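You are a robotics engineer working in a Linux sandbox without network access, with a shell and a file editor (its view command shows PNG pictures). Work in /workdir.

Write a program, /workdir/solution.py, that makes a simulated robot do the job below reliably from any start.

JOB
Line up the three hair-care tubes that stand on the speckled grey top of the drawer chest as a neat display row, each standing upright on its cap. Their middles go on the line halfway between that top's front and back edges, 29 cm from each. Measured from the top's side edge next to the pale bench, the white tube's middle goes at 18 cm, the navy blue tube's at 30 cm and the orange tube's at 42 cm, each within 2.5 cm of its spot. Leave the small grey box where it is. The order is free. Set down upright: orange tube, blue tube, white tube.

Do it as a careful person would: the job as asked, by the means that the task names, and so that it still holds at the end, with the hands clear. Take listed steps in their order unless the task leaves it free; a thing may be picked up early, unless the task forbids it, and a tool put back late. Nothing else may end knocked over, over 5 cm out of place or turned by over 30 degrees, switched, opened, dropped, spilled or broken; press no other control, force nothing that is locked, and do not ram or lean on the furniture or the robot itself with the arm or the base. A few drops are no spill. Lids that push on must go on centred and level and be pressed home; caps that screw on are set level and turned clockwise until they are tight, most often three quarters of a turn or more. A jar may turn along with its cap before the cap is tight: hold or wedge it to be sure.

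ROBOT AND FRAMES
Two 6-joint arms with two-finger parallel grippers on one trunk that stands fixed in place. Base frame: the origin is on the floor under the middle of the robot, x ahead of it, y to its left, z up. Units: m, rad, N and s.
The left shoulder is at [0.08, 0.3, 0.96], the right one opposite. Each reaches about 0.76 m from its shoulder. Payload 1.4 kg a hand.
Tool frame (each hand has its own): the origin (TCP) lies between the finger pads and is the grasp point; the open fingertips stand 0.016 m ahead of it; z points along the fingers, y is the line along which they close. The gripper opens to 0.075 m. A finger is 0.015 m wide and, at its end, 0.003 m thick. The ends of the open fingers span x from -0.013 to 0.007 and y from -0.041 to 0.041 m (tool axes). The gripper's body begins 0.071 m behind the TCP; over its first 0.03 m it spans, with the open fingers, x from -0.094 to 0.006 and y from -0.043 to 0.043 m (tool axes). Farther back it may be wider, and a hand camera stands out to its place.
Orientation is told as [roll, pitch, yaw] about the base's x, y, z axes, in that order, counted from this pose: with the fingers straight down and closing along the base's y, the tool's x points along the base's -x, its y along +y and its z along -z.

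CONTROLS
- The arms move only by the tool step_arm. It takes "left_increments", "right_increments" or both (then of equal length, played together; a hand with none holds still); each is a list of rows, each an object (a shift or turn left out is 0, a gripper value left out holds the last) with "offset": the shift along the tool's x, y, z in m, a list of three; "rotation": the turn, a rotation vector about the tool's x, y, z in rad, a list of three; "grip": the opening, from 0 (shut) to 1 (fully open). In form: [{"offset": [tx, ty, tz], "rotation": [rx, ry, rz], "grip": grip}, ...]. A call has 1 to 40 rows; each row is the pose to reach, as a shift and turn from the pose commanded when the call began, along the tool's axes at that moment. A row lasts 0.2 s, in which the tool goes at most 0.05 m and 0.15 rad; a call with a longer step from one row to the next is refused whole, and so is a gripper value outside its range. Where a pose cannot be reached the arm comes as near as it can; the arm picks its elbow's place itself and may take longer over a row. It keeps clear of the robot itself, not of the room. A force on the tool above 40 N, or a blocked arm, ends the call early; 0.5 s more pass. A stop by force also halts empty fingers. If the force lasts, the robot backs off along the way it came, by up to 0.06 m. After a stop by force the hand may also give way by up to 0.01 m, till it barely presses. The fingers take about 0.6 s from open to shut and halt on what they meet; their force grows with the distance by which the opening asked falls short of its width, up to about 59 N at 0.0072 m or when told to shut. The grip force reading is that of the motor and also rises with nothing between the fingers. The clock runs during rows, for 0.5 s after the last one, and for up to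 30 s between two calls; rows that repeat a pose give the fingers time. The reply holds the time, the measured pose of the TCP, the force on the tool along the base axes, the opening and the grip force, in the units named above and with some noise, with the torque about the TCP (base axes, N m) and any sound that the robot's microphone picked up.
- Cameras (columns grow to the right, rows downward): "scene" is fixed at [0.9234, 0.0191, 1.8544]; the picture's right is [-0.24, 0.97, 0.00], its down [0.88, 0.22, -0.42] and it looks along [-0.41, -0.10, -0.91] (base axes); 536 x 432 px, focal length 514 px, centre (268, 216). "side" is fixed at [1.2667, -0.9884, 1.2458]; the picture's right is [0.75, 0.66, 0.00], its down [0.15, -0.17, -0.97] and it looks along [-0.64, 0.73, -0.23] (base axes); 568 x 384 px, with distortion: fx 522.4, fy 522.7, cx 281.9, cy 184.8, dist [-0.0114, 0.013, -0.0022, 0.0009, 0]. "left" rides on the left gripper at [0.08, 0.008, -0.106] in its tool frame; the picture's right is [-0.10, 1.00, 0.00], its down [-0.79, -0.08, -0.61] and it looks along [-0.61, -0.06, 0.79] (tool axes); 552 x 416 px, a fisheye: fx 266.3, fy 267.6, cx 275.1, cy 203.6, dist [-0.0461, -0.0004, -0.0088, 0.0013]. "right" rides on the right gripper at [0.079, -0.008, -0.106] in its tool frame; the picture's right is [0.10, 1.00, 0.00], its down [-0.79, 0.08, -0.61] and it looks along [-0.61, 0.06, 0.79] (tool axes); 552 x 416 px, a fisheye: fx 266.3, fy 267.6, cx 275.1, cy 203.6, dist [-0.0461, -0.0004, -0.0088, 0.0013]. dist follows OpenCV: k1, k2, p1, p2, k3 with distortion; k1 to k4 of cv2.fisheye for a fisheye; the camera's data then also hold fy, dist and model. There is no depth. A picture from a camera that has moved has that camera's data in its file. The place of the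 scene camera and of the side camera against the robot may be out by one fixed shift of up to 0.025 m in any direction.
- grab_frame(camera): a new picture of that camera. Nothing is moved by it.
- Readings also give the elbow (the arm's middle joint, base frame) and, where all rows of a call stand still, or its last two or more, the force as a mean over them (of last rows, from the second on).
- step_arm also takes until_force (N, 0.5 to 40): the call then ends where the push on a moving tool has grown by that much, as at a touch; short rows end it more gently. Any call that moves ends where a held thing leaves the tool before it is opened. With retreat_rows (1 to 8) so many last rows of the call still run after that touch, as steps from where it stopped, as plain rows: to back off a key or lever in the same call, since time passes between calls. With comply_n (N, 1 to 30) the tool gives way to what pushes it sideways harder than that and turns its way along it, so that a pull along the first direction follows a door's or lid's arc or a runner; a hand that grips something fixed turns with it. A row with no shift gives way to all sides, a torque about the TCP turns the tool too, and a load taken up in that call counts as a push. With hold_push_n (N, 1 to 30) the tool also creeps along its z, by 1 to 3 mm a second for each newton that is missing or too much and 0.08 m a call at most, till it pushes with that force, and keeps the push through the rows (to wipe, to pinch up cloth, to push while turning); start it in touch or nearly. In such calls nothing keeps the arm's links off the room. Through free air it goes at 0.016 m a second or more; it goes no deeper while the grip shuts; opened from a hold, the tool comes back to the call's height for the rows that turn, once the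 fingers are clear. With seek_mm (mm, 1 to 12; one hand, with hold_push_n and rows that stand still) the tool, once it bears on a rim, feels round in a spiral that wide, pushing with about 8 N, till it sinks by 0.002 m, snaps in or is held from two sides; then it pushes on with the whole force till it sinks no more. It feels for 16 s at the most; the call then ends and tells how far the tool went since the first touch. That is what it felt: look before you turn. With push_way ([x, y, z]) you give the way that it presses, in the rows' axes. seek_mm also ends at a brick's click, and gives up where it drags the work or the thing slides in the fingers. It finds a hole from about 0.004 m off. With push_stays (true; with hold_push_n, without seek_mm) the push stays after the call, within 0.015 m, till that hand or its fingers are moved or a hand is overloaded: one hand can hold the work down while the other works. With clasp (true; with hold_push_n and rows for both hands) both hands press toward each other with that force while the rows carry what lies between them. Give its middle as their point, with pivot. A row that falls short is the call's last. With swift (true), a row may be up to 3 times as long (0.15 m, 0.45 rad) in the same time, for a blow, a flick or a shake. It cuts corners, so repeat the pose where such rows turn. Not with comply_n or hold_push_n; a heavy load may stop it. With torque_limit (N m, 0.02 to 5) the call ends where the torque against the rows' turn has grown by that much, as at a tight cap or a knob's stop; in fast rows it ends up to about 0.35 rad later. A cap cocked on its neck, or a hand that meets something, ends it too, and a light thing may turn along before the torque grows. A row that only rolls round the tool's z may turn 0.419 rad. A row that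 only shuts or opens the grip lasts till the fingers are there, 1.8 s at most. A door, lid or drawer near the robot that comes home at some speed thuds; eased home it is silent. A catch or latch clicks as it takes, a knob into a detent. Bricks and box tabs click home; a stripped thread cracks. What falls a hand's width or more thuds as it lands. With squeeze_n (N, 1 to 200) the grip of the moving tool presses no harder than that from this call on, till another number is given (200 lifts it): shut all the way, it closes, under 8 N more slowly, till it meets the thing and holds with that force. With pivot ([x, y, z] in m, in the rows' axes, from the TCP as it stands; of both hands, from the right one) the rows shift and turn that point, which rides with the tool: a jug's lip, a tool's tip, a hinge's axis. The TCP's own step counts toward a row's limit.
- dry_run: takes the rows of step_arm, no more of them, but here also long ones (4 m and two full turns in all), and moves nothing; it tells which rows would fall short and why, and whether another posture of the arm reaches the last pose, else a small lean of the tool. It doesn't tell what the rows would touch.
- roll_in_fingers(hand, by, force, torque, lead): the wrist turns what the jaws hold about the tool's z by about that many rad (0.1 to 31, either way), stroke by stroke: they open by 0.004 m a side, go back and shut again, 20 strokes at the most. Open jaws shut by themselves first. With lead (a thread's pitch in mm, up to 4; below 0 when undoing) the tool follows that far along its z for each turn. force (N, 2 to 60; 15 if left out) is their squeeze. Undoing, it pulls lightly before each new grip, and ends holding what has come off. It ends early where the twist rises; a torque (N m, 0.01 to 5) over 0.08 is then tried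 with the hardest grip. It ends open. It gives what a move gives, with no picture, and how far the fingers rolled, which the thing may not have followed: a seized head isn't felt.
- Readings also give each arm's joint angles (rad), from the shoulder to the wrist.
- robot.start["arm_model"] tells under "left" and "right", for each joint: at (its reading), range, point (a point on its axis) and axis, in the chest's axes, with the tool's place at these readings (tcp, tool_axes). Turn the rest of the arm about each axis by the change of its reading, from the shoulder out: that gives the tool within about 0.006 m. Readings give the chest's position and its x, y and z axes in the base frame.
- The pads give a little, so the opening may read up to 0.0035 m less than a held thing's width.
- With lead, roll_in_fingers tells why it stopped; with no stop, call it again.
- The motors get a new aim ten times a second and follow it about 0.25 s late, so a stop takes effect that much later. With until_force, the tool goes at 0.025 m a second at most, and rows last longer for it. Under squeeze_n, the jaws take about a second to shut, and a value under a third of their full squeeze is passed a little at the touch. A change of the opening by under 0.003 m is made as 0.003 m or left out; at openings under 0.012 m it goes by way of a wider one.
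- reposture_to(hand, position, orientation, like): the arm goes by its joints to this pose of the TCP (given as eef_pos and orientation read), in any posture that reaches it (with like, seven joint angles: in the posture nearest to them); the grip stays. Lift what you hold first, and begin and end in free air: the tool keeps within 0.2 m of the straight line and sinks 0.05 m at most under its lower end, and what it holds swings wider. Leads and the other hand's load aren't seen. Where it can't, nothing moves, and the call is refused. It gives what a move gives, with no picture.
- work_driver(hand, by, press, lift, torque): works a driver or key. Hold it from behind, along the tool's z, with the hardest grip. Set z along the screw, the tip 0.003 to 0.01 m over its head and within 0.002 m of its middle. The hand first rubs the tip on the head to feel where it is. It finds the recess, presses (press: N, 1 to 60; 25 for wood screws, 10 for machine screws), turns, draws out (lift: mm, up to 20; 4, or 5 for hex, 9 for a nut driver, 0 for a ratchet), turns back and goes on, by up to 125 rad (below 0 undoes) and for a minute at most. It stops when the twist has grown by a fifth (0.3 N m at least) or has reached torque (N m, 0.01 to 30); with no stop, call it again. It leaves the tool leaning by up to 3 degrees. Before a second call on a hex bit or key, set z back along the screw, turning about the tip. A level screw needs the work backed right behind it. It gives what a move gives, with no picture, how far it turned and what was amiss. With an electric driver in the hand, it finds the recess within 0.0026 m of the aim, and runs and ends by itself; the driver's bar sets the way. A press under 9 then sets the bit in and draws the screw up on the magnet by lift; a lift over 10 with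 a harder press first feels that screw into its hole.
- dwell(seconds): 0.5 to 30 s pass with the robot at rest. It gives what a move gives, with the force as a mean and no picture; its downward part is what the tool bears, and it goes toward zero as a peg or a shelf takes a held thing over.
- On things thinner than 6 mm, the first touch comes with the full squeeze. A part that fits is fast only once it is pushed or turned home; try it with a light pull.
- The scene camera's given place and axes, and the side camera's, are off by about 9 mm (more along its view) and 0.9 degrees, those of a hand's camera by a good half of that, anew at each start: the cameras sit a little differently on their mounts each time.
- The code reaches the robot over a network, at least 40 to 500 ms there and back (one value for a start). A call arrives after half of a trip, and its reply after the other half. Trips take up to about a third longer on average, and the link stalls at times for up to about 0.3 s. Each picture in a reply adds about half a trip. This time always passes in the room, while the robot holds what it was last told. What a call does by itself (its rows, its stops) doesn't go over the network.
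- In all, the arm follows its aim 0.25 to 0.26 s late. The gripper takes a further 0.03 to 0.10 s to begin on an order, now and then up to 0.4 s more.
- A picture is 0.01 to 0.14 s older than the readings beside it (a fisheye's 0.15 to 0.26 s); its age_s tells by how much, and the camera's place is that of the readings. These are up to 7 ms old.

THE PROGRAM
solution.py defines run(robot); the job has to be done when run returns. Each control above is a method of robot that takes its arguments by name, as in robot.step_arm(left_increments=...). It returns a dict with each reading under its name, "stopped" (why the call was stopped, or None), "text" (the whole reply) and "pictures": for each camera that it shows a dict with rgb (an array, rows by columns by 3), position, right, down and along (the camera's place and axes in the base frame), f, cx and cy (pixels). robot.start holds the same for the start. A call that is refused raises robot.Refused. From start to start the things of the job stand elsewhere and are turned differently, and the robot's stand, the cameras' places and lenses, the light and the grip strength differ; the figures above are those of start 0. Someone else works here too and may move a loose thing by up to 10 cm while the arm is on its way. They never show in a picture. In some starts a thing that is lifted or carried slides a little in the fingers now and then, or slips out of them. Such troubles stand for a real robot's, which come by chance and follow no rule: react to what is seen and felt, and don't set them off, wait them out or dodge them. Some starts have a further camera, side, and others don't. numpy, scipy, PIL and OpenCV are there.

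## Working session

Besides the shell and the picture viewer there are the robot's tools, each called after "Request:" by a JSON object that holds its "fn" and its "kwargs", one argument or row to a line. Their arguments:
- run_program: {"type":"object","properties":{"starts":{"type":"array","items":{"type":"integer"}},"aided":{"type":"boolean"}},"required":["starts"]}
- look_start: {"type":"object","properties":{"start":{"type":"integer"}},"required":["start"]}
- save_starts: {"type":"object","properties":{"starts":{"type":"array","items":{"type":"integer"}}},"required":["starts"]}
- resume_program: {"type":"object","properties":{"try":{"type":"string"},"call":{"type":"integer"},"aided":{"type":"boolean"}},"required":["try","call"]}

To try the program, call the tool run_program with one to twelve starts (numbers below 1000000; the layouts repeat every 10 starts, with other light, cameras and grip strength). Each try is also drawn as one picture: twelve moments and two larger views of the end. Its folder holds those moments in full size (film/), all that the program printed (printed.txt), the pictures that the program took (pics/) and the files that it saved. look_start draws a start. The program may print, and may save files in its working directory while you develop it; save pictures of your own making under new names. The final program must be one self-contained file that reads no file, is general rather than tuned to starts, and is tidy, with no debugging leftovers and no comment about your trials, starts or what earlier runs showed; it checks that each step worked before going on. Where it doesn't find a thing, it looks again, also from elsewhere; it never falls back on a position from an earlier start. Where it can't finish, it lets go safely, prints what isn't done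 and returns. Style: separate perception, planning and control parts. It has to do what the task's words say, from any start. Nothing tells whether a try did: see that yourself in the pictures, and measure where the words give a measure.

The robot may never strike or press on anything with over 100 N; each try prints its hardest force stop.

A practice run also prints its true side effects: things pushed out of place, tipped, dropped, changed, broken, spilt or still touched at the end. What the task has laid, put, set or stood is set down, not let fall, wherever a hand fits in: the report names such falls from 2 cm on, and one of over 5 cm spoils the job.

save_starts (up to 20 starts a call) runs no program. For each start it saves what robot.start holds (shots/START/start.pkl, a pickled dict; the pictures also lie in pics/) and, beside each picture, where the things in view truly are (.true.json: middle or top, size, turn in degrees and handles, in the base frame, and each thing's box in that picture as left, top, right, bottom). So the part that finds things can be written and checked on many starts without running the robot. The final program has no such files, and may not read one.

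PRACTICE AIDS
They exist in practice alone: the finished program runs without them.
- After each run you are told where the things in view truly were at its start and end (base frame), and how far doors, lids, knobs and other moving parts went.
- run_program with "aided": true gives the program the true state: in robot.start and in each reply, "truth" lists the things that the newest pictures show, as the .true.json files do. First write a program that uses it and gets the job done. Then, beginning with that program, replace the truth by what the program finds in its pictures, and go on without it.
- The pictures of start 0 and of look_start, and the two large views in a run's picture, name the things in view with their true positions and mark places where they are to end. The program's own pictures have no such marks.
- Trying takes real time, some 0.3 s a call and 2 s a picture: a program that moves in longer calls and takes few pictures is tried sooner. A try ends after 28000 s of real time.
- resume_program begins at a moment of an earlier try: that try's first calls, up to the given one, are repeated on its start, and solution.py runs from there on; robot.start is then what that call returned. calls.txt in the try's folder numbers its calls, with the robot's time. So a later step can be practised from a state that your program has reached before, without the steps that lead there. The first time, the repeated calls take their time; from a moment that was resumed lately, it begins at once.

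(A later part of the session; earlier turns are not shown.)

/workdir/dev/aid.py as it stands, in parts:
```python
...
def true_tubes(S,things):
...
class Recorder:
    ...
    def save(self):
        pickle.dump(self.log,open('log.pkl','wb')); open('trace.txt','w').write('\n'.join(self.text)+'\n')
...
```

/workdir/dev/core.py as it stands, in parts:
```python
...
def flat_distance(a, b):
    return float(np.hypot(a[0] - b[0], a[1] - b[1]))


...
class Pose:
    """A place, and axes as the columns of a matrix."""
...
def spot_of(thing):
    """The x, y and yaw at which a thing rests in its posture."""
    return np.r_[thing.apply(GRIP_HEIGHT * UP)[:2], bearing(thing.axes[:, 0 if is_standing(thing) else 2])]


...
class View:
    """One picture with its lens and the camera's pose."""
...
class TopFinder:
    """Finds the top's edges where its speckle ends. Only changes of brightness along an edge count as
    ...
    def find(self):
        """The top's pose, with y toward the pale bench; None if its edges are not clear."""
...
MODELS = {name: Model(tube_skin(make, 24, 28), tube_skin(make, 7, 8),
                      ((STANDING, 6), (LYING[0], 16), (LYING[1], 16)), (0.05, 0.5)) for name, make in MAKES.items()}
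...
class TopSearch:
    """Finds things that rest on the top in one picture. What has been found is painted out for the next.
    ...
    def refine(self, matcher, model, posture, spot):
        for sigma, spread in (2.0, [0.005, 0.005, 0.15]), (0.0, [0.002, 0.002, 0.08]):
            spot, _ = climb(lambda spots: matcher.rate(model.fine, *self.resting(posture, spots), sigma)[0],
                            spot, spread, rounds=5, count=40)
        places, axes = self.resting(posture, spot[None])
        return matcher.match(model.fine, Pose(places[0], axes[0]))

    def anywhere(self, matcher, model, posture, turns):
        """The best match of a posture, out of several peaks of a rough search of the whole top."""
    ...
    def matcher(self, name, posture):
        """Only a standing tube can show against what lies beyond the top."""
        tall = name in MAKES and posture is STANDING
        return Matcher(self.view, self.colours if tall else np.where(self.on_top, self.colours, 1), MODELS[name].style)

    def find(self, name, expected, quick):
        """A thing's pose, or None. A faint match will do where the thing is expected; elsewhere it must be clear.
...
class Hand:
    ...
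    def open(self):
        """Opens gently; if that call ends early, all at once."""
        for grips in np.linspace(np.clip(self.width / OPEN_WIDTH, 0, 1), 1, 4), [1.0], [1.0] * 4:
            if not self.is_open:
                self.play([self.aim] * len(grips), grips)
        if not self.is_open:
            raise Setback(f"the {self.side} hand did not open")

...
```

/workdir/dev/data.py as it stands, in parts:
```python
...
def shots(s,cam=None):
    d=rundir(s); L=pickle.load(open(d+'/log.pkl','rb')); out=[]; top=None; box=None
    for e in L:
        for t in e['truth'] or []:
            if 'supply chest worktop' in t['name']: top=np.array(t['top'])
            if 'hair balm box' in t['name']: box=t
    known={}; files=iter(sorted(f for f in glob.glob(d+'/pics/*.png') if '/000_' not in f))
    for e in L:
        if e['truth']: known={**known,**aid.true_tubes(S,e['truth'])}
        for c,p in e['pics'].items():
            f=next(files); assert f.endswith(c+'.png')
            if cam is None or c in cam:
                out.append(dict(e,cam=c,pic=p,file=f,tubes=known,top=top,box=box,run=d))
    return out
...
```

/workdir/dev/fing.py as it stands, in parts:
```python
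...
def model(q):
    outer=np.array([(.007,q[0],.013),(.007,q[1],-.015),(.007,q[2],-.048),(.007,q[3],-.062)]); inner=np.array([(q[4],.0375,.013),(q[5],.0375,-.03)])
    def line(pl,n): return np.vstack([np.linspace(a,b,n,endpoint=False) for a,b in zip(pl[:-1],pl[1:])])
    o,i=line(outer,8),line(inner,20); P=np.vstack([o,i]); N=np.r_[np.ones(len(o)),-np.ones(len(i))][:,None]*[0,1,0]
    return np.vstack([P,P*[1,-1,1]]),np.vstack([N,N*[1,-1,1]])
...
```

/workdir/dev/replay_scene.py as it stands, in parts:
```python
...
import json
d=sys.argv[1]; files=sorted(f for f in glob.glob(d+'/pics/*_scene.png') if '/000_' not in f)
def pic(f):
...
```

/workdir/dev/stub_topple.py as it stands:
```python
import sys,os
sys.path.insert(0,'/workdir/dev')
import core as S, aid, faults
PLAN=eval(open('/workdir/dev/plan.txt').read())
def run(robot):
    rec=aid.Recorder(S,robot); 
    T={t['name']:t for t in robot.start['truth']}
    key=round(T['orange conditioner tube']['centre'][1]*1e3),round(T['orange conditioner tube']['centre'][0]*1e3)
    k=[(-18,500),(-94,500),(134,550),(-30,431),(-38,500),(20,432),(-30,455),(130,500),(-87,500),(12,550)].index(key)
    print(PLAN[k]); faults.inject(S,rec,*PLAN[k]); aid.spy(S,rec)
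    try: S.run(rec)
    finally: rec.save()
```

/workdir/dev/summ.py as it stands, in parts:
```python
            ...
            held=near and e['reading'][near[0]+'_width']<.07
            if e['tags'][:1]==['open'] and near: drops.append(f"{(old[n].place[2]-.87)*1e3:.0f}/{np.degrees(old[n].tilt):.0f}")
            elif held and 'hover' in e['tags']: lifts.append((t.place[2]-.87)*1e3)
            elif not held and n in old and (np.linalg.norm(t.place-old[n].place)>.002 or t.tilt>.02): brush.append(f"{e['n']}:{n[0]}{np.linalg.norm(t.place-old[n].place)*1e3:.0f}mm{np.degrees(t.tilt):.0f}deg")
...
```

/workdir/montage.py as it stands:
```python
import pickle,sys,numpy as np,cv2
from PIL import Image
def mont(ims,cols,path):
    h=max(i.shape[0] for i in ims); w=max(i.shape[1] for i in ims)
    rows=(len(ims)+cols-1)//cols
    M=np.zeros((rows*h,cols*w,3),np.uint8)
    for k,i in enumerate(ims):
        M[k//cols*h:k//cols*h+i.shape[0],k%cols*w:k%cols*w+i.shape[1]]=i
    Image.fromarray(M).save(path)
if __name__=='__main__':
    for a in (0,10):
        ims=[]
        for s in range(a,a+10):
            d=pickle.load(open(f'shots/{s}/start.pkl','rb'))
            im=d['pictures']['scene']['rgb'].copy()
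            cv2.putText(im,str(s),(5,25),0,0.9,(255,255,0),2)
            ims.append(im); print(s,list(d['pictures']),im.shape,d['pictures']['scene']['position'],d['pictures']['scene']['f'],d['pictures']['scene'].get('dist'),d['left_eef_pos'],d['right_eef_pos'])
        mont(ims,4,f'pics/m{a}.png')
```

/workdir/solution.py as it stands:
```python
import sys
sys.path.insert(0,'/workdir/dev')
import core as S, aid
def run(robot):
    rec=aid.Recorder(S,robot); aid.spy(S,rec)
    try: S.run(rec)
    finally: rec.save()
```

```bash
cd /workdir; grep -vE "^   saw|grab<survey<check" runs/027_start33/trace.txt | cut -c1-190 | awk '/STOP/{f=NR} {a[NR]=$0} END{for(i=f-14;i<=f+22;i++) print a[i]}'; grep -E "plan |##" runs/027_start33/trace.txt | cut -c1-170
```

```text
 89  132.1 take<make<step               l [ 0.416 -0.159  1.014] [-14 -70 -27] w74.9 f0
 90  133.0 settle<take<make             l [ 0.415 -0.159  1.004] [-14 -70 -27] w74.9 f0
 91  134.5 take<make<step               l [ 0.443 -0.189  0.987] [-15 -70 -26] w74.9 f0 | w [441, -170, 0, 2]
 92  134.5 grab<close_up<sight          left
   fit q0.95 foot[440, -189, 27] d[-7, -1, 0] lean[0.8, 3.7]
   in hand [-5, 4, -1] lead[1, -1, -7, 2, 11, -2]
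 93  136.2 take<make<step               l [ 0.44  -0.185  0.974] [-10 -70 -30] w74.9 f0 | w [441, -170, 0, 0]
 94  137.4 settle<take<make             l [ 0.441 -0.185  0.98 ] [-10 -71 -31] w74.9 f0
 95  138.2 settle<take<make             l [ 0.442 -0.184  0.989] [-11 -72 -30] w74.9 f0
 96  141.1 shut<take<make               l [ 0.442 -0.183  0.99 ] [-10 -72 -30] w38.5 f22 | w [437, -167, 1, 2]
 97  141.1 grab<close_up<sight          left
   fit q0.91 foot[429, -181, 31] d[-12, 2, 4] lean[3.8, 3.3]
   in hand [-10, 1, 0] lead[-1, 2, 9, 5, -16, 0]
 98  143.2 bring<carry<make             l [ 0.443 -0.186  1.002] [-10 -72 -31] w38.5 f22 | w [439, -169, 12, 2]
100  146.7 bring<carry<make             l [ 0.471 -0.14   1.015] [-12 -74 -26] w24.4 f20 STOP stopped in row 6 (left hand): the held thing left the tool; the commanded pose is now the measur
## Setback: the left hand was stopped: stopped in row 6 (left hand): the held thing left the tool; the commanded pose is now the measured one.
101  148.6 open<let_go<clear            l [ 0.471 -0.14   1.015] [-12 -74 -26] w74.9 f0 | o [617, -148, 0, 0] | w [490, -88, 29, 97, -50]
102  150.8 clear<step                   l [ 0.386 -0.074  1.056] [-12 -74 -27] w74.9 f0
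103  151.9 clear<step                   l [ 0.385 -0.071  1.074] [ -1 -71 -37] w74.9 f0
104  153.1 travel<clear<step            l [ 0.382 -0.07   1.186] [  1 -71 -38] w74.9 f0
105  153.1 grab<survey<look             scene
106  163.0 travel<rest<rest_hands       l [0.332 0.3   1.186] [ -1 -71   1] w74.9 f0
107  163.0 grab<survey<look             scene
   plan white tube left [[520, -131, 894, -50, 45], [453, -128, 894, -61, 45], [385, -126, 894, -71, 45]] 6.5
108  173.8 travel<approach<make         l [ 0.465 -0.068  1.184] [  0 -71 -50] w74.9 f0
110  176.5 approach<make<step           l [ 0.483 -0.085  1.009] [  0 -61 -50] w74.9 f0
111  177.8 approach<make<step           l [ 0.486 -0.088  0.961] [  0 -46 -50] w74.9 f0
113  177.8 grab<close_up<sight          left
   fit q0.89 foot[488, -103, 49] d[-13, 6, 20] yaw-49 tilt91
   fit q0.89 foot[487, -102, 50] d[-13, 6, 21] yaw-48 tilt94
   in hand [102, -5, -45] lead[0, 0, 8, 0, 0, 0]
114  180.3 take<make<step               l [ 0.484 -0.097  0.943] [  0 -49 -49] w74.9 f0
115  181.8 take<make<step               l [ 0.507 -0.123  0.931] [  1 -51 -50] w74.9 f0
116  182.9 settle<take<make             l [ 0.507 -0.125  0.92 ] [  0 -50 -48] w74.9 f0
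117  185.2 shut<take<make               l [ 0.508 -0.126  0.92 ] [  0 -51 -48] w46.5 f21 | w [493, -86, 29, 97, -51]
119  187.2 bring<drag<make              l [ 0.483 -0.128  0.921] [  0 -52 -53] w46.5 f22 | w [471, -85, 27, 96, -56]
121  189.0 bring<drag<make              l [ 0.45  -0.126  0.921] [  1 -52 -58] w46.5 f21 | w [440, -82, 27, 96, -60]
   plan orange tube left [[437, -18, 960, -8, 70], [548, -56, 960, -20, 70], [623, -136, 960, -32, 70]] 7.8
   plan navy tube left [[443, 91, 960, -32, 70], [529, 25, 960, -30, 70], [615, -40, 960, -24, 70]] 3.7
   plan white tube left [[445, -176, 960, -40, 70], [550, 25, 960, -29, 70], [626, 85, 960, -24, 70]] 4.1
## Setback: the left hand was stopped: stopped in row 6 (left hand): the held thing left the tool; the commanded pose is now the measured one.
   plan white tube left [[520, -131, 894, -50, 45], [453, -128, 894, -61, 45], [385, -126, 894, -71, 45]] 6.5
   plan white tube left [[393, -128, 894, -66, 30], [389, -127, 894, -68, 30], [385, -126, 894, -71, 30]] 3.1
   plan white tube right [[414, -185, 894, -73, -27], [442, -176, 950, -55, 22], [471, -167, 960, -36, 70]] 3.4
   plan white tube left [[481, -177, 960, -40, 70], [555, 12, 960, -30, 70], [631, 72, 960, -24, 70]] 4.0
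   plan none
   plan none
## Done: the orange tube stands 1 mm from its spot.
## Done: the navy tube stands 4 mm from its spot.
## Done: the white tube stands 13 mm from its spot.
```

```bash
cd /workdir; sed -i "s/'hover' in e\['tags'\]/'bring' in e['tags']/; s/e\['tags'\]\[:1\]==\['open'\]/'open' in e['tags'][:2]/" dev/summ.py; python dev/summ.py 'runs/027_*' 2>&1 | cut -c1-260; grep -vE "^   saw|grab<survey<check" runs/027_start33/trace.txt | cut -c1-190 | awk '/plan white/{if(!f)f=NR} {a[NR]=$0} END{for(i=f;i<=f+22;i++) print a[i]}'; grep -h "shut<take" runs/027_*/trace.txt | grep -o " w[0-9.]* " | sort -V | tr -d '\n'
```

```text
027_start30 miss [4, 6, 1] maxtilt [2, 4, 2] release z/tilt 0/2 0/2 0/1 lift [ 2 20 27] 
027_start31 miss [7, 2, 6] maxtilt [1, 2, 4] release z/tilt 0/1 0/1 0/2 lift [ 1 17 28] 
027_start32 miss [5, 12, 7] maxtilt [2, 2, 2] release z/tilt 0/2 0/1 0/1 0/0 lift [ 2 15 25] 
027_start33 miss [4, 5, 13] maxtilt [3, 2, 97] release z/tilt 0/1 0/1 1/4 0/1 lift [ 1 14 32] ['34:o54mm2deg', '35:o0mm3deg', '91:w0mm2deg', '92:w0mm2deg', '100:w50mm21deg', '101:o4mm0deg', '101:w69mm97deg', '102:w0mm97deg', '103:w0mm97deg', '104:w0mm97deg', '
027_start34 miss [5, 8, 9] maxtilt [2, 3, 6] release z/tilt 0/2 0/1 1/5 lift [ 5 19 28] 
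027_start35 miss [5, 6, 7] maxtilt [1, 2, 4] release z/tilt 0/1 0/1 1/3 lift [ 8 14 26] 
027_start36 miss [1, 1, 9] maxtilt [3, 4, 3] release z/tilt 0/1 0/2 1/3 0/1 lift [ 1 17 33] 
027_start37 miss [3, 4, 5] maxtilt [2, 2, 1] release z/tilt 0/1 0/1 0/2 0/1 lift [ 6 14 23] 
027_start38 miss [3, 7, 12] maxtilt [1, 3, 2] release z/tilt 0/0 0/0 0/0 lift [ 4 18 27] 
027_start39 miss [9, 7, 3] maxtilt [2, 3, 2] release z/tilt 0/1 1/3 0/1 lift [ 1 17 28] 
   plan white tube left [[445, -176, 960, -40, 70], [550, 25, 960, -29, 70], [626, 85, 960, -24, 70]] 4.1
 81  123.2 travel<approach<make         l [ 0.365 -0.111  1.178] [  0 -69 -41] w74.9 f0
 83  125.6 approach<make<step           l [ 0.361 -0.108  1.05 ] [  0 -71 -39] w74.9 f0
 84  126.7 approach<make<step           l [ 0.362 -0.108  1.013] [  0 -70 -40] w74.9 f0
 86  126.7 grab<close_up<sight          left
   fit q0.94 foot[444, -195, 31] d[-1, -18, 31] lean[3.9, 3.6]
   fit q0.95 foot[444, -195, 31] d[-1, -18, 31] lean[3.8, 3.7]
   in hand [120, -6, -23] lead[0, 0, 8, 0, 0, 0]
 87  130.3 take<make<step               l [ 0.418 -0.159  1.019] [-15 -69 -26] w74.9 f0
 88  130.3 grab<close_up<sight          left
   fit q0.92 foot[442, -193, 27] d[-8, -4, -4] lean[3.0, 3.6]
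   in hand [41, -3, -33] lead[1, 0, 3, 0, 5, 0]
 89  132.1 take<make<step               l [ 0.416 -0.159  1.014] [-14 -70 -27] w74.9 f0
 90  133.0 settle<take<make             l [ 0.415 -0.159  1.004] [-14 -70 -27] w74.9 f0
 91  134.5 take<make<step               l [ 0.443 -0.189  0.987] [-15 -70 -26] w74.9 f0 | w [441, -170, 0, 2]
 92  134.5 grab<close_up<sight          left
   fit q0.95 foot[440, -189, 27] d[-7, -1, 0] lean[0.8, 3.7]
   in hand [-5, 4, -1] lead[1, -1, -7, 2, 11, -2]
 93  136.2 take<make<step               l [ 0.44  -0.185  0.974] [-10 -70 -30] w74.9 f0 | w [441, -170, 0, 0]
 94  137.4 settle<take<make             l [ 0.441 -0.185  0.98 ] [-10 -71 -31] w74.9 f0
 95  138.2 settle<take<make             l [ 0.442 -0.184  0.989] [-11 -72 -30] w74.9 f0
 96  141.1 shut<take<make               l [ 0.442 -0.183  0.99 ] [-10 -72 -30] w38.5 f22 | w [437, -167, 1, 2]
 97  141.1 grab<close_up<sight          left
 w34.3  w35.3  w35.6  w36.0  w36.7  w37.6  w38.5  w39.7  w39.7  w40.7  w41.4  w42.6  w46.5  w47.1  w48.4  w48.6  w50.2  w50.6  w50.8  w50.8  w50.8  w50.9  w50.9  w51.1  w51.2  w55.6  w55.9  w56.1  w56.3  w56.6  w56.8  w56.9  w57.4  w58.0  w58.1  w58.1  w58.2  w  w  w  w  w  w  w  w  w  w 
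```

```bash
cd /workdir; cp dev/stub_topple.py solution.py
```

```text
(no output)
```

Request:
{"fn": "run_program", "kwargs": {
  "starts": [21,22,23,24,25,26,27,28],
  "aided": true
}}

```text
start 21: the program ran to its end; ended at 171 s after 116 calls; force stops 0; side effects: navy tube tipped; navy tube was dropped, not set down; navy hair mask tube was let fall 8 cm into its place; picture: runs/028_start21/film.png
truly, at the start (base frame, m): orange conditioner tube middle [0.5, -0.094, 0.969], turned 110.0 degrees; supply chest worktop top [0.62, -0.03, 0.87], turned 90.0 degrees; navy hair mask tube middle [0.52, 0.036, 0.974], turned 60.0 degrees; white scalp cream tube middle [0.51, -0.234, 0.959], turned 130.0 degrees; scalp cream flip lid middle [0.51, -0.234, 0.873], turned to -0.0 degrees (shut 0.0, open 150.0); conditioner flip lid middle [0.5, -0.094, 0.873], turned to -0.0 degrees (shut 0.0, open 150.0); hair mask flip lid middle [0.52, 0.036, 0.873], turned to -0.0 degrees (shut 0.0, open 150.0)
truly, at the end (base frame, m): orange conditioner tube middle [0.621, -0.149, 0.969], turned 78.0 degrees; supply chest worktop top [0.62, -0.03, 0.87], turned 90.0 degrees; navy hair mask tube middle [0.698, -0.031, 0.887], turned 36.0 degrees; white scalp cream tube middle [0.612, 0.094, 0.959], turned 138.0 degrees; conditioner flip lid middle [0.622, -0.149, 0.873], turned to -0.0 degrees (shut 0.0, open 150.0)
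truly, parts that move: scalp cream flip lid turns from 0 (shut) to 150 (open) degrees: -0 at the start, -0 to -0 on the way, -0 at the end; conditioner flip lid turns from 0 (shut) to 150 (open) degrees: -0 at the start, -0 to -0 on the way, -0 at the end; hair mask flip lid turns from 0 (shut) to 150 (open) degrees: -0 at the start, -0 to -0 on the way, -0 at the end; top supply chest drawer slides from 0 (shut) to 445 (open) mm: 0 at the start, 0 to 0 on the way, 0 at the end; second supply chest drawer slides from 0 (shut) to 445 (open) mm: 0 at the start, 0 to 0 on the way, 0 at the end
('topple_0', 6)
Setback: the left hand was stopped: made up by the harness.
Not done: the navy tube is not standing.

start 22: the program ran to its end; ended at 486 s after 264 calls; force stops 0; side effects: none; picture: runs/028_start22/film.png
truly, at the start (base frame, m): orange conditioner tube middle [0.55, 0.134, 0.969], turned 110.0 degrees; supply chest worktop top [0.67, 0.02, 0.87], turned 90.0 degrees; navy hair mask tube middle [0.57, 0.264, 0.974], turned 60.0 degrees; white scalp cream tube middle [0.56, -0.006, 0.959], turned 130.0 degrees; hair mask flip lid middle [0.57, 0.264, 0.873], turned to -0.0 degrees (shut 0.0, open 150.0); conditioner flip lid middle [0.55, 0.134, 0.873], turned to -0.0 degrees (shut 0.0, open 150.0); scalp cream flip lid middle [0.56, -0.006, 0.873], turned to -0.0 degrees (shut 0.0, open 150.0)
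truly, at the end (base frame, m): orange conditioner tube middle [0.672, -0.102, 0.969], turned -92.0 degrees; supply chest worktop top [0.67, 0.02, 0.87], turned 90.0 degrees; navy hair mask tube middle [0.672, 0.026, 0.974], turned 20.0 degrees; white scalp cream tube middle [0.673, 0.142, 0.959], turned 139.0 degrees
truly, parts that move: hair mask flip lid turns from 0 (shut) to 150 (open) degrees: -0 at the start, -0 to -0 on the way, -0 at the end; conditioner flip lid turns from 0 (shut) to 150 (open) degrees: -0 at the start, -0 to -0 on the way, -0 at the end; scalp cream flip lid turns from 0 (shut) to 150 (open) degrees: -0 at the start, -0 to -0 on the way, -0 at the end; top supply chest drawer slides from 0 (shut) to 445 (open) mm: 0 at the start, 0 to 0 on the way, 0 at the end; second supply chest drawer slides from 0 (shut) to 445 (open) mm: 0 at the start, 0 to 0 on the way, 0 at the end
('topple_-90', 1)
Setback: the left hand was stopped: made up by the harness.

start 23: the program ran to its end; ended at 409 s after 250 calls; force stops 0; side effects: none; picture: runs/028_start23/film.png
truly, at the start (base frame, m): orange conditioner tube middle [0.431, -0.03, 0.969], turned 110.0 degrees; supply chest worktop top [0.62, -0.03, 0.87], turned 90.0 degrees; navy hair mask tube middle [0.451, 0.1, 0.974], turned 60.0 degrees; white scalp cream tube middle [0.441, -0.17, 0.959], turned 130.0 degrees; scalp cream flip lid middle [0.441, -0.17, 0.873], turned to -0.0 degrees (shut 0.0, open 150.0); hair mask flip lid middle [0.451, 0.1, 0.873], turned to -0.0 degrees (shut 0.0, open 150.0); conditioner flip lid middle [0.431, -0.03, 0.873], turned to -0.0 degrees (shut 0.0, open 150.0)
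truly, at the end (base frame, m): orange conditioner tube middle [0.614, -0.151, 0.969], turned -87.0 degrees; supply chest worktop top [0.62, -0.03, 0.87], turned 90.0 degrees; navy hair mask tube middle [0.623, -0.03, 0.974], turned 61.0 degrees; white scalp cream tube middle [0.622, 0.097, 0.959], turned 132.0 degrees
truly, parts that move: scalp cream flip lid turns from 0 (shut) to 150 (open) degrees: -0 at the start, -0 to -0 on the way, -0 at the end; hair mask flip lid turns from 0 (shut) to 150 (open) degrees: -0 at the start, -0 to -0 on the way, -0 at the end; conditioner flip lid turns from 0 (shut) to 150 (open) degrees: -0 at the start, -0 to -0 on the way, -0 at the end; top supply chest drawer slides from 0 (shut) to 445 (open) mm: 0 at the start, 0 to 0 on the way, 0 at the end
('topple_0', 1)
Setback: the left hand was stopped: made up by the harness.

start 24: the program ran to its end; ended at 329 s after 203 calls; force stops 0; side effects: none; picture: runs/028_start24/film.png
truly, at the start (base frame, m): orange conditioner tube middle [0.5, -0.038, 0.969], turned 110.0 degrees; supply chest worktop top [0.62, 0.02, 0.87], turned 90.0 degrees; navy hair mask tube middle [0.52, 0.092, 0.974], turned 60.0 degrees; white scalp cream tube middle [0.51, -0.178, 0.959], turned 130.0 degrees; scalp cream flip lid middle [0.51, -0.178, 0.873], turned to -0.0 degrees (shut 0.0, open 150.0); hair mask flip lid middle [0.52, 0.092, 0.873], turned to -0.0 degrees (shut 0.0, open 150.0); conditioner flip lid middle [0.5, -0.038, 0.873], turned to -0.0 degrees (shut 0.0, open 150.0)
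truly, at the end (base frame, m): orange conditioner tube middle [0.618, -0.107, 0.969], turned 95.0 degrees; supply chest worktop top [0.62, 0.02, 0.87], turned 90.0 degrees; navy hair mask tube middle [0.626, 0.019, 0.974], turned -64.0 degrees; white scalp cream tube middle [0.613, 0.141, 0.959], turned 140.0 degrees; scalp cream flip lid middle [0.613, 0.141, 0.873], turned to -0.0 degrees (shut 0.0, open 150.0)
truly, parts that move: scalp cream flip lid turns from 0 (shut) to 150 (open) degrees: -0 at the start, -0 to -0 on the way, -0 at the end; hair mask flip lid turns from 0 (shut) to 150 (open) degrees: -0 at the start, -0 to -0 on the way, -0 at the end; conditioner flip lid turns from 0 (shut) to 150 (open) degrees: -0 at the start, -0 to -0 on the way, -0 at the end; top supply chest drawer slides from 0 (shut) to 445 (open) mm: 0 at the start, 0 to 0 on the way, 0 at the end; second supply chest drawer slides from 0 (shut) to 445 (open) mm: 0 at the start, 0 to 0 on the way, 0 at the end
('topple_180', 5)
Setback: the left hand was stopped: made up by the harness.

start 25: the program ran to its end; ended at 455 s after 279 calls; force stops 0; side effects: none; picture: runs/028_start25/film.png
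truly, at the start (base frame, m): orange conditioner tube middle [0.432, 0.02, 0.969], turned 110.0 degrees; supply chest worktop top [0.62, 0.02, 0.87], turned 90.0 degrees; navy hair mask tube middle [0.452, 0.15, 0.974], turned 60.0 degrees; white scalp cream tube middle [0.442, -0.12, 0.959], turned 130.0 degrees; hair mask flip lid middle [0.452, 0.15, 0.873], turned to -0.0 degrees (shut 0.0, open 150.0); scalp cream flip lid middle [0.442, -0.12, 0.873], turned to -0.0 degrees (shut 0.0, open 150.0); conditioner flip lid middle [0.432, 0.02, 0.873], turned to -0.0 degrees (shut 0.0, open 150.0)
truly, at the end (base frame, m): orange conditioner tube middle [0.629, -0.105, 0.969], turned -72.0 degrees; supply chest worktop top [0.62, 0.02, 0.87], turned 90.0 degrees; navy hair mask tube middle [0.621, 0.024, 0.974], turned 59.0 degrees; white scalp cream tube middle [0.623, 0.148, 0.959], turned -166.0 degrees
truly, parts that move: hair mask flip lid turns from 0 (shut) to 150 (open) degrees: -0 at the start, -0 to -0 on the way, -0 at the end; scalp cream flip lid turns from 0 (shut) to 150 (open) degrees: -0 at the start, -0 to -0 on the way, -0 at the end; conditioner flip lid turns from 0 (shut) to 150 (open) degrees: -0 at the start, -0 to -0 on the way, -0 at the end; top supply chest drawer slides from 0 (shut) to 445 (open) mm: 0 at the start, 0 to 0 on the way, 0 at the end
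('topple_0', 1)
Setback: the left hand was stopped: made up by the harness.
Setback: the left hand was stopped: stopped in row 1 (left hand): the held thing left the tool; the commanded pose is now the measured one.

start 26: the program ran to its end; ended at 435 s after 172 calls; force stops 0; side effects: orange tube tipped; orange tube on the floor; orange tube was dropped, not set down; picture: runs/028_start26/film.png
truly, at the start (base frame, m): orange conditioner tube middle [0.455, -0.03, 0.969], turned 110.0 degrees; supply chest worktop top [0.67, -0.03, 0.87], turned 90.0 degrees; navy hair mask tube middle [0.475, 0.1, 0.974], turned 60.0 degrees; white scalp cream tube middle [0.465, -0.17, 0.959], turned 130.0 degrees; scalp cream flip lid middle [0.465, -0.17, 0.873], turned to -0.0 degrees (shut 0.0, open 150.0); hair mask flip lid middle [0.475, 0.1, 0.873], turned to -0.0 degrees (shut 0.0, open 150.0); conditioner flip lid middle [0.455, -0.03, 0.873], turned to -0.0 degrees (shut 0.0, open 150.0)
truly, at the end (base frame, m): orange conditioner tube middle [0.282, 0.153, 0.017], turned 5.0 degrees; supply chest worktop top [0.67, -0.03, 0.87], turned 90.0 degrees; navy hair mask tube middle [0.675, -0.027, 0.974], turned 56.0 degrees; white scalp cream tube middle [0.665, 0.085, 0.959], turned 178.0 degrees
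truly, parts that move: scalp cream flip lid turns from 0 (shut) to 150 (open) degrees: -0 at the start, -0 to -0 on the way, -0 at the end; hair mask flip lid turns from 0 (shut) to 150 (open) degrees: -0 at the start, -0 to -0 on the way, -0 at the end; conditioner flip lid turns from 0 (shut) to 150 (open) degrees: -0 at the start, -0 to -0 on the way, 0 at the end; top supply chest drawer slides from 0 (shut) to 445 (open) mm: 0 at the start, 0 to 0 on the way, 0 at the end; second supply chest drawer slides from 0 (shut) to 445 (open) mm: 0 at the start, 0 to 0 on the way, 0 at the end
('topple_90', 1)
Setback: the right hand was stopped: made up by the harness.
Not done: the orange tube was not found.

start 27: the program ran to its end; ended at 536 s after 304 calls; force stops 0; side effects: none; picture: runs/028_start27/film.png
truly, at the start (base frame, m): orange conditioner tube middle [0.5, 0.13, 0.969], turned 110.0 degrees; supply chest worktop top [0.62, 0.02, 0.87], turned 90.0 degrees; navy hair mask tube middle [0.52, 0.26, 0.974], turned 60.0 degrees; white scalp cream tube middle [0.51, -0.01, 0.959], turned 130.0 degrees; hair mask flip lid middle [0.52, 0.26, 0.873], turned to -0.0 degrees (shut 0.0, open 150.0); conditioner flip lid middle [0.5, 0.13, 0.873], turned to -0.0 degrees (shut 0.0, open 150.0); scalp cream flip lid middle [0.51, -0.01, 0.873], turned to -0.0 degrees (shut 0.0, open 150.0)
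truly, at the end (base frame, m): orange conditioner tube middle [0.62, -0.1, 0.969], turned 75.0 degrees; supply chest worktop top [0.62, 0.02, 0.87], turned 90.0 degrees; navy hair mask tube middle [0.624, 0.015, 0.974], turned 57.0 degrees; white scalp cream tube middle [0.62, 0.141, 0.959], turned 150.0 degrees
truly, parts that move: hair mask flip lid turns from 0 (shut) to 150 (open) degrees: -0 at the start, -0 to -0 on the way, -0 at the end; conditioner flip lid turns from 0 (shut) to 150 (open) degrees: -0 at the start, -0 to -0 on the way, -0 at the end; scalp cream flip lid turns from 0 (shut) to 150 (open) degrees: -0 at the start, -0 to -0 on the way, -0 at the end; top supply chest drawer slides from 0 (shut) to 445 (open) mm: 0 at the start, 0 to 0 on the way, 0 at the end; second supply chest drawer slides from 0 (shut) to 445 (open) mm: 0 at the start, 0 to 0 on the way, 0 at the end; third supply chest drawer slides from 0 (shut) to 445 (open) mm: 0 at the start, 0 to 0 on the way, 0 at the end
('topple_0', 1)
Setback: the right hand was stopped: made up by the harness.
Setback: the right hand was stopped: stopped in row 1 (right hand): the held thing left the tool; the commanded pose is now the measured one.

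start 28: the program ran to its end; ended at 528 s after 228 calls; force stops 0; side effects: none; picture: runs/028_start28/film.png
truly, at the start (base frame, m): orange conditioner tube middle [0.5, -0.087, 0.969], turned 110.0 degrees; supply chest worktop top [0.62, 0.02, 0.87], turned 90.0 degrees; navy hair mask tube middle [0.52, 0.043, 0.974], turned 60.0 degrees; white scalp cream tube middle [0.51, -0.227, 0.959], turned 130.0 degrees; scalp cream flip lid middle [0.51, -0.227, 0.873], turned to -0.0 degrees (shut 0.0, open 150.0); conditioner flip lid middle [0.5, -0.087, 0.873], turned to -0.0 degrees (shut 0.0, open 150.0); hair mask flip lid middle [0.52, 0.043, 0.873], turned to -0.0 degrees (shut 0.0, open 150.0); top supply chest drawer middle [0.686, 0.02, 0.744], slid to 0.0 (shut 0.0, open 0.445)
truly, at the end (base frame, m): orange conditioner tube middle [0.628, -0.097, 0.969], turned 100.0 degrees; supply chest worktop top [0.62, 0.02, 0.87], turned 90.0 degrees; navy hair mask tube middle [0.616, 0.018, 0.974], turned 10.0 degrees; white scalp cream tube middle [0.59, 0.237, 0.959], turned 163.0 degrees; scalp cream flip lid middle [0.59, 0.237, 0.873], turned to -0.0 degrees (shut 0.0, open 150.0)
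truly, parts that move: scalp cream flip lid turns from 0 (shut) to 150 (open) degrees: -0 at the start, -0 to -0 on the way, -0 at the end; conditioner flip lid turns from 0 (shut) to 150 (open) degrees: -0 at the start, -0 to -0 on the way, -0 at the end; hair mask flip lid turns from 0 (shut) to 150 (open) degrees: -0 at the start, -0 to -0 on the way, -0 at the end; top supply chest drawer slides from 0 (shut) to 445 (open) mm: 0 at the start, 0 to 0 on the way, 0 at the end
('topple_-60', 4)
Setback: the left hand was stopped: made up by the harness.
Not done: the white tube was not found.
```

```bash
cd /workdir; for s in 25 27; do echo == $s; grep -vE "^   saw|grab<survey<check" runs/028_start$s/trace.txt | cut -c1-200 | awk '/STOP stopped in row 1/{f=NR} {a[NR]=$0} END{for(i=f-12;i<=f+5;i++) print a[i]}'; done; echo; grep -E "plan |##|fill_in|^   saw" runs/028_start28/trace.txt | cut -c1-150 | uniq | tail -42; grep -c TEXT runs/028_*/trace.txt; grep -h TEXT runs/028_*/trace.txt | grep -v STOP | cut -c1-300 | head -20
```

```text
== 25
107  175.3 step_arm<take<make           l [0.406 0.257 0.93 ] [ 1 27 81] w75.1 f0
108  176.7 step_arm<take<make           l [0.403 0.236 0.896] [-1 27 81] w75.1 f0
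109  176.7 grab<close_up<sight          left
   fit q0.97 foot[389, 147, 26] d[2, 0, 3] yaw81 tilt98
   in hand [-2, 0, -12] lead[-1, 0, 4, 0, -3, 0]
110  178.1 step_arm<take<make           l [0.403 0.235 0.894] [ 0 28 81] w75.1 f0
111  179.0 step_arm<settle<take         l [0.404 0.235 0.89 ] [ 0 28 81] w75.1 f0
112  180.7 step_arm<shut<take           l [0.403 0.235 0.889] [ 0 28 81] w54.5 f26
113  180.7 grab<close_up<sight          left
   fit q0.98 foot[389, 150, 27] d[0, 3, 2] yaw81 tilt97
   in hand [0, 0, -3] lead[-1, 0, 0, -6, -2, -3]
114  182.7 step_arm<bring<carry         l [0.409 0.238 0.919] [-3 27 80] w54.8 f0 | o [400, 152, 29, 97, 83]
116  184.8 step_arm<bring<carry         l [0.407 0.235 0.923] [-2 28 80] w9.7 f0 STOP stopped in row 1 (left hand): the held thing left the tool; the commanded pose is now the measured one TEXT stoppe
## Setback: the left hand was stopped: stopped in row 1 (left hand): the held thing left the tool; the commanded pose is now the measured one.
117  186.7 step_arm<open<let_go         l [0.407 0.236 0.924] [-2 28 80] w75.1 f0 | o [394, 153, 30, 97, 81]
118  188.5 step_arm<clear<step          l [0.412 0.269 0.998] [-3 28 80] w75.1 f0
119  191.5 step_arm<clear<step          l [0.411 0.271 1.032] [  0 -31  54] w75.1 f0
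120  193.4 step_arm<travel<clear        l [0.412 0.268 1.181] [  0 -70  36] w75.1 f0
== 27
137  259.0 grab<close_up<sight          right
   fit q0.88 foot[360, -69, 27] d[1, 0, 2] yaw-65 tilt98
   in hand [-2, 5, -7] lead[3, 0, 8, 0, -20, 0]
138  260.8 step_arm<take<make           r [ 0.395 -0.153  0.892] [ -1  27 -66] w74.8 f0
139  262.9 step_arm<shut<take           r [ 0.396 -0.152  0.892] [  0  27 -66] w55.1 f22 | o [363, -67, 28, 97, -68]
140  262.9 grab<close_up<sight          right
   fit q0.89 foot[361, -69, 28] d[1, 0, 2] yaw-66 tilt97
   in hand [-2, 1, -5] lead[3, 0, 8, 0, -20, 0]
141  265.2 step_arm<bring<carry         r [ 0.399 -0.153  0.919] [  1  27 -65] w51.3 f0 | o [360, -73, 31, 98, -67]
143  265.2 grab<close_up<sight          right | o [358, -73, 28, 97, -66]
   fit q0.76 foot[359, -81, 49] d[-4, -11, -6] yaw-64 tilt94
   in hand [6, -1, -6] lead[6, 0, 24, 0, -60, 0]
144  268.1 step_arm<bring<carry         r [ 0.396 -0.152  0.923] [  1  28 -65] w0.0 f6 STOP stopped in row 1 (right hand): the held thing left the tool; the commanded pose is now the measured one TEXT
## Setback: the right hand was stopped: stopped in row 1 (right hand): the held thing left the tool; the commanded pose is now the measured one.
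145  270.3 step_arm<open<let_go         r [ 0.396 -0.152  0.923] [  1  28 -65] w75.1 f0
146  272.3 step_arm<clear<step          r [ 0.409 -0.179  0.994] [  2  28 -65] w75.1 f0 TEXT right hand out of reach, approached as far as the arm can: row 6 (row 6: joint 4 at its end (1 is at the sh
147  273.2 step_arm<clear<step          r [ 0.408 -0.18   0.994] [  1  28 -65] w75.1 f0 TEXT right hand out of reach, approached as far as the arm can: row 1 (row 1: joint 4 at its end (1 is at the sh
148  274.3 step_arm<clear<step          r [ 0.408 -0.181  0.994] [  1  28 -65] w75.1 f0 TEXT right hand out of reach, approached as far as the arm can: row 1 (row 1: joint 4 at its end (1 is at the sh

   saw o[13, -113] n[-73, -28]L w[-139, -21]? g[173, -52] top[621, 29]
   saw o[12, -113] n[-73, -29]L w[-111, 36]? g[173, -52] top[621, 29]
   saw o[12, -113] n[-73, -28]L w[-84, 94]? g[173, -52] top[621, 29]
   saw o[12, -113] n[-73, -29]L w[-57, 152]? g[173, -52] top[621, 29]
   saw o[12, -113] n[-73, -29]L w[-29, 209]? g[173, -52] top[621, 29]
112  196.9 grab<fill_in<look            left
115  210.0 grab<fill_in<look            right
   plan navy tube right [[546, -119, 894, 89, 45], [464, 11, 894, 79, 45], [382, 141, 894, 69, 45]] 17.2
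   saw o[13, -113] n[-73, -29]L w[-29, 209]? g[173, -52] top[621, 29]
   saw o[13, -113] n[-73, -29]?L w[-29, 209]? g[173, -52] top[621, 29]
   saw o[12, -114] n[-73, -29]?L w[-29, 209]? g[173, -52] top[621, 29]
   saw o[13, -113] n[-93, 14]?L w[-29, 209]? g[173, -52] top[621, 29]
   saw o[12, -113] n[-113, 57]?L w[-29, 209]? g[173, -52] top[621, 29]
   saw o[13, -113] n[-134, 99]?L w[-29, 209]? g[173, -52] top[621, 29]
   saw o[12, -113] n[-154, 141]?L w[-29, 209]? g[173, -52] top[621, 29]
   saw o[12, -113] n[-175, 182]?L w[-29, 209]? g[173, -52] top[621, 29]
   saw o[12, -113] n[-193, 216]L w[-29, 209]? g[173, -52] top[621, 29]
   saw o[12, -113] n[-194, 216]L w[-32, 221] g[173, -52] top[621, 29]
   plan navy tube left [[395, 162, 894, -111, -27], [423, 150, 950, -94, 22], [450, 139, 960, -76, 70]] 3.4
   saw o[12, -114] n[-193, 216]L w[-32, 221]? g[173, -52] top[621, 29]
   saw o[13, -114] n[-194, 216]?L w[-32, 221]? g[173, -52] top[621, 29]
   saw o[12, -113] n[-194, 216]?L w[-32, 221]? g[173, -52] top[621, 29]
   saw o[12, -113] n[-194, 208]?L w[-32, 221]? g[173, -52] top[621, 29]
   saw o[12, -113] n[-194, 184]?L w[-32, 221]? g[173, -52] top[621, 29]
   saw o[12, -113] n[-187, 147]?L w[-32, 221]? g[173, -52] top[621, 29]
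   saw o[12, -113] n[-171, 112] w[-32, 221]? g[173, -52] top[621, 29]
182  390.2 grab<fill_in<look            left
185  404.2 grab<fill_in<look            right
   plan navy tube left [[450, 141, 960, -24, 70], [535, 85, 960, -24, 70], [621, 29, 960, -32, 70]] 3.7
   saw o[12, -114] n[-171, 112] w[-32, 221]? g[173, -52] top[621, 29]
   saw o[12, -113] n[-171, 112] w[-32, 221]? g[173, -52] top[621, 29]
   saw o[13, -113] n[-171, 112]? w[-32, 221]? g[173, -52] top[627, 15]
   saw o[12, -113] n[-128, 84]? w[-32, 221]? g[173, -53] top[627, 15]
   saw o[12, -113] n[-86, 56]? w[-32, 221]? g[173, -52] top[627, 15]
   saw o[12, -113] n[-43, 28]? w[-32, 221]? g[173, -52] top[627, 15]
   saw o[12, -113] n[-4, 2] w[-32, 221]? g[173, -52] top[627, 15]
224  501.4 grab<fill_in<look            left
227  516.3 grab<fill_in<look            right
   plan none
## Done: the orange tube stands 12 mm from its spot.
## Done: the navy tube stands 4 mm from its spot.
## Not done: the white tube was not found.
runs/028_start21/trace.txt:0
runs/028_start22/trace.txt:0
runs/028_start23/trace.txt:6
runs/028_start24/trace.txt:0
runs/028_start25/trace.txt:1
runs/028_start26/trace.txt:0
runs/028_start27/trace.txt:8
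runs/028_start28/trace.txt:0
 93  163.8 step_arm<clear<make          l [0.393 0.122 0.96 ] [ -1 -31  72] w74.9 f0 TEXT left hand out of reach, approached as far as the arm can: row 5 (row 5: joint 4 at its end (1 is at the shoulder); short by 0.006 m and 0.0 rad)
 94  164.7 step_arm<clear<make          l [0.392 0.122 0.96 ] [ -1 -31  72] w74.9 f0 TEXT left hand out of reach, approached as far as the arm can: row 1 (row 1: joint 4 at its end (1 is at the shoulder); short by 0.006 m and 0.035 rad)
 95  165.6 step_arm<clear<make          l [0.39  0.122 0.958] [ -1 -31  72] w74.9 f0 TEXT left hand out of reach, approached as far as the arm can: row 1 (row 1: joint 4 at its end (1 is at the shoulder); short by 0.005 m and 0.035 rad)
 96  166.5 step_arm<clear<make          l [0.388 0.122 0.956] [  0 -31  72] w74.9 f0 TEXT left hand out of reach, approached as far as the arm can: row 1 (row 1: joint 4 at its end (1 is at the shoulder); short by 0.005 m and 0.035 rad)
 97  167.4 step_arm<clear<make          l [0.388 0.122 0.956] [  0 -31  72] w74.9 f0 TEXT left hand out of reach, approached as far as the arm can: row 1 (row 1: joint 4 at its end (1 is at the shoulder); short by 0.005 m and 0.017 rad)
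133  229.8 step_arm<open<let_go         l [0.465 0.154 0.969] [ -1 -64  37] w55.5 f0 TEXT left hand out of reach, approached as far as the arm can: row 1 (row 1: the arm can't take that pose from this posture; short by 0.0 m and 0.07 rad) | o [477, 166, 0, 0]
 27   51.2 step_arm<bring<carry         r [0.53  0.139 0.97 ] [  1 -52  15] w56.4 f21 TEXT right hand out of reach, approached as far as the arm can: row 5 (row 5: the arm is stretched; short by 0.009 m and 0.087 rad) | o [501, 131, 6, 18]
146  272.3 step_arm<clear<step          r [ 0.409 -0.179  0.994] [  2  28 -65] w75.1 f0 TEXT right hand out of reach, approached as far as the arm can: row 6 (row 6: joint 4 at its end (1 is at the shoulder); short by 0.007 m and 0.0 rad)
147  273.2 step_arm<clear<step          r [ 0.408 -0.18   0.994] [  1  28 -65] w75.1 f0 TEXT right hand out of reach, approached as far as the arm can: row 1 (row 1: joint 4 at its end (1 is at the shoulder); short by 0.006 m and 0.017 rad)
148  274.3 step_arm<clear<step          r [ 0.408 -0.181  0.994] [  1  28 -65] w75.1 f0 TEXT right hand out of reach, approached as far as the arm can: row 1 (row 1: joint 4 at its end (1 is at the shoulder); short by 0.004 m and 0.017 rad)
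149  275.2 step_arm<clear<step          r [ 0.409 -0.182  0.994] [  2  28 -65] w75.1 f0 TEXT right hand out of reach, approached as far as the arm can: row 1 (row 1: joint 4 at its end (1 is at the shoulder); short by 0.005 m and 0.017 rad)
150  276.2 step_arm<clear<step          r [ 0.41  -0.182  0.993] [  2  28 -65] w75.1 f0 TEXT right hand out of reach, approached as far as the arm can: row 1 (row 1: joint 4 at its end (1 is at the shoulder); short by 0.004 m and 0.017 rad)
151  277.2 step_arm<clear<step          r [ 0.409 -0.183  0.993] [  2  28 -65] w75.1 f0 TEXT right hand out of reach, approached as far as the arm can: row 1 (row 1: joint 4 at its end (1 is at the shoulder); short by 0.005 m and 0.017 rad)
```

```bash
cd /workdir; ls runs/028_start28/pics | tail -12; python - <<'EOF'
from PIL import Image
import glob
f=sorted(glob.glob('runs/028_start28/pics/*.png'))
sc=[x for x in f if 'scene' in x][-1]; l=[x for x in f if 'left' in x][-1]; r=[x for x in f if 'right' in x][-1]
ims=[Image.open(x).convert('RGB') for x in (sc,l,r)]
W=sum(i.width for i in ims); im=Image.new('RGB',(W,max(i.height for i in ims))); x=0
for i in ims: im.paste(i,(x,0)); x+=i.width
im.save('/tmp/v.png'); print(sc,l,r)
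EOF
```

```text
229_scene.json
229_scene.png
231_left.json
231_left.png
241_scene.json
241_scene.png
243_scene.json
243_scene.png
245_left.json
245_left.png
249_right.json
249_right.png
runs/028_start28/pics/243_scene.png runs/028_start28/pics/245_left.png runs/028_start28/pics/249_right.png
```

View /tmp/v.png

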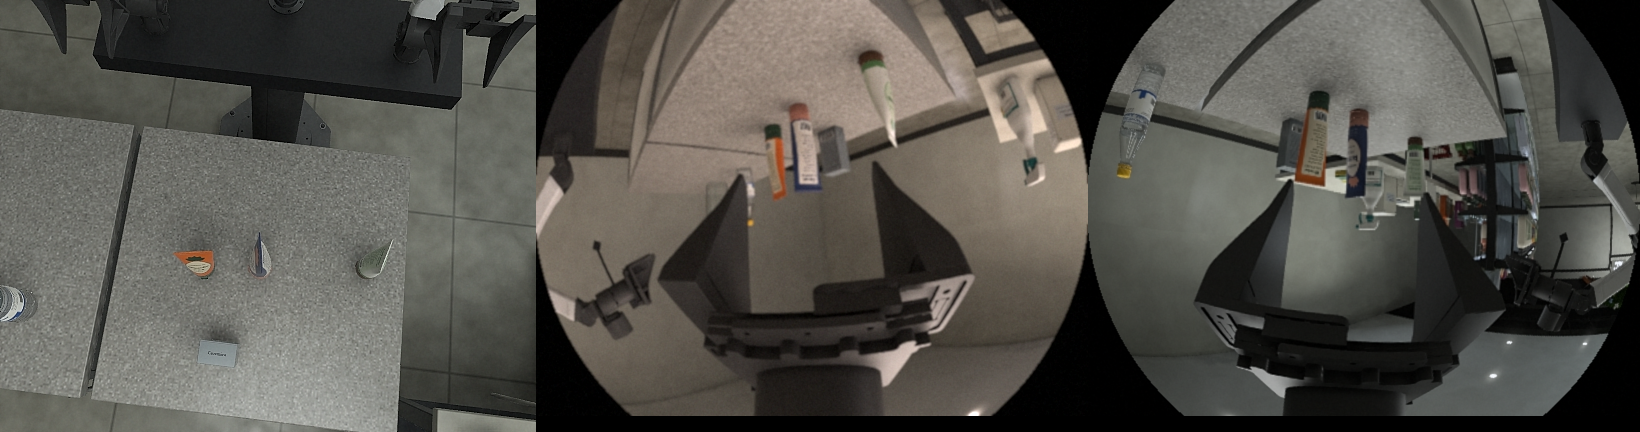

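```bash
cd /workdir/dev; cat > t_w.py <<'EOF'
from data import *
import json,aid,pickle
def pic(f):
    j=json.load(open(f[:-4]+'.json')); return dict(j,rgb=np.array(Image.open(f))[...,:3])
d='../runs/028_start28'; L=pickle.load(open(d+'/log.pkl','rb')); T={}
for e in L: T.update(aid.true_tubes(S,e['truth']))
top=S.Pose(np.array([.62,.02,.87]),np.eye(3)); n='white tube'; model=S.MODELS[n]
for f in '243_scene','245_left','249_right':
    v=S.View(pic(f'{d}/pics/{f}.png')); tp=top
    if 'scene' in f:
        tp=S.TopFinder(S.View(pic(sorted(glob.glob(d+'/pics/*_scene.png'))[1]))).find()
    search=S.TopSearch(v,tp); m=search.matcher(n,S.STANDING)
    spot=S.spot_of(T[n])+np.r_[(tp.place-top.place)[:2],0]
    near=[search.refine(m,model,S.STANDING,spot+[0,0,a]) for a in (0,np.pi)]
    ms=[search.anywhere(search.matcher(n,p),model,p,t) for p,t in model.postures]
    print(f,[f"q{x.likeness:.2f} s{x.score:.1f} d{S.flat_distance(x.pose.place,spot)*1e3:.0f}" for x in near+ms])
im=Image.open(d+'/pics/243_scene.png').crop((335,215,425,305)).resize((630,630),Image.BICUBIC); im2=Image.open(d+'/pics/245_left.png').crop((290,35,410,155)).resize((630,630),Image.BICUBIC)
o=Image.new('RGB',(1260,630)); o.paste(im,(0,0)); o.paste(im2,(630,0)); o.save('/tmp/v.png')
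EOF
python t_w.py; cat data.py; cat t_scene.py | head -60; ls -la /tmp/*.pkl
```

```text
243_scene ['q0.49 s1.3 d3', 'q0.49 s1.3 d4', 'q0.49 s1.3 d3', 'q0.38 s1.0 d349', 'q0.38 s0.9 d341']
245_left ['q0.77 s9.7 d26', 'q0.76 s9.2 d26', 'q0.77 s9.7 d26', 'q0.68 s5.9 d91', 'q0.65 s5.0 d90']
249_right ['q0.51 s2.7 d10', 'q0.47 s2.1 d11', 'q0.51 s2.7 d10', 'q0.54 s1.9 d64', 'q0.54 s2.1 d267']
import sys,pickle,glob,numpy as np,os
sys.path.insert(0,'/workdir/dev'); sys.path.insert(0,'/workdir')
import core as S, aid
from PIL import Image
from events import hp
from montage import mont
np.set_printoptions(precision=3,suppress=True,linewidth=200)
def rundir(s):
    return sorted(glob.glob(f'/workdir/runs/00[678]_start{s}'))[-1] if isinstance(s,int) else s
def shots(s,cam=None):
    d=rundir(s); L=pickle.load(open(d+'/log.pkl','rb')); out=[]; top=None; box=None
    for e in L:
        for t in e['truth'] or []:
            if 'supply chest worktop' in t['name']: top=np.array(t['top'])
            if 'hair balm box' in t['name']: box=t
    known={}; files=iter(sorted(f for f in glob.glob(d+'/pics/*.png') if '/000_' not in f))
    for e in L:
        if e['truth']: known={**known,**aid.true_tubes(S,e['truth'])}
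        for c,p in e['pics'].items():
            f=next(files); assert f.endswith(c+'.png')
            if cam is None or c in cam:
                out.append(dict(e,cam=c,pic=p,file=f,tubes=known,top=top,box=box,run=d))
    return out
def picture(e):
    return dict(e['pic'],rgb=np.array(Image.open(e['file']))[...,:3])
def start(s): return pickle.load(open(f'/workdir/shots/{s}/start.pkl','rb'))
from data import *
import cv2,time
tops={s:S.Pose(*v) for s,v in pickle.load(open('dev/tops.pkl','rb')).items()}
R=[]
for s in map(int,sys.argv[1:]):
  E=shots(s,('scene',)); top=tops[s]
  for e in E[0],E[-1]:
    v=S.View(picture(e)); t=time.time(); M=S.Matcher(v,S.top_colour(v,top,True),.05,.5); o=''; bad=False
    for n,tt in e['tubes'].items():
        sc,p=S.search_top(M,n,top); loc=top.inverse()@p; err=(loc.place-(tt.place-e['top']))*1e3
        dy=np.degrees(S.bearing((tt.axes.T@loc.axes)[:,0])); q=M.likeness(S.SKINS[n],p); ra=S.search_top.debug[0]/max(S.search_top.debug[1:])
        R.append((*err[:2],q,ra,abs(dy)>90))
        if np.hypot(*err[:2])>5.5 or q<.7 or ra<1.3 or abs((dy+90)%180-90)>10: print(f'{s:2d} {e["n"]} {n[0]} {err[0]:4.0f}{err[1]:4.0f} y{dy:5.0f} t{np.degrees(p.tilt):3.0f} q{q:.2f} {ra:.2f}')
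R=np.array(R); print(np.median(R,0),R.mean(0))
-rw-r--r-- 1 agent agent 28905283 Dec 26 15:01 /tmp/a.pkl
-rw-r--r-- 1 agent agent 28905283 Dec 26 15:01 /tmp/b.pkl
-rw-r--r-- 1 agent agent    22458 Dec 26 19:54 /tmp/falls.pkl
```

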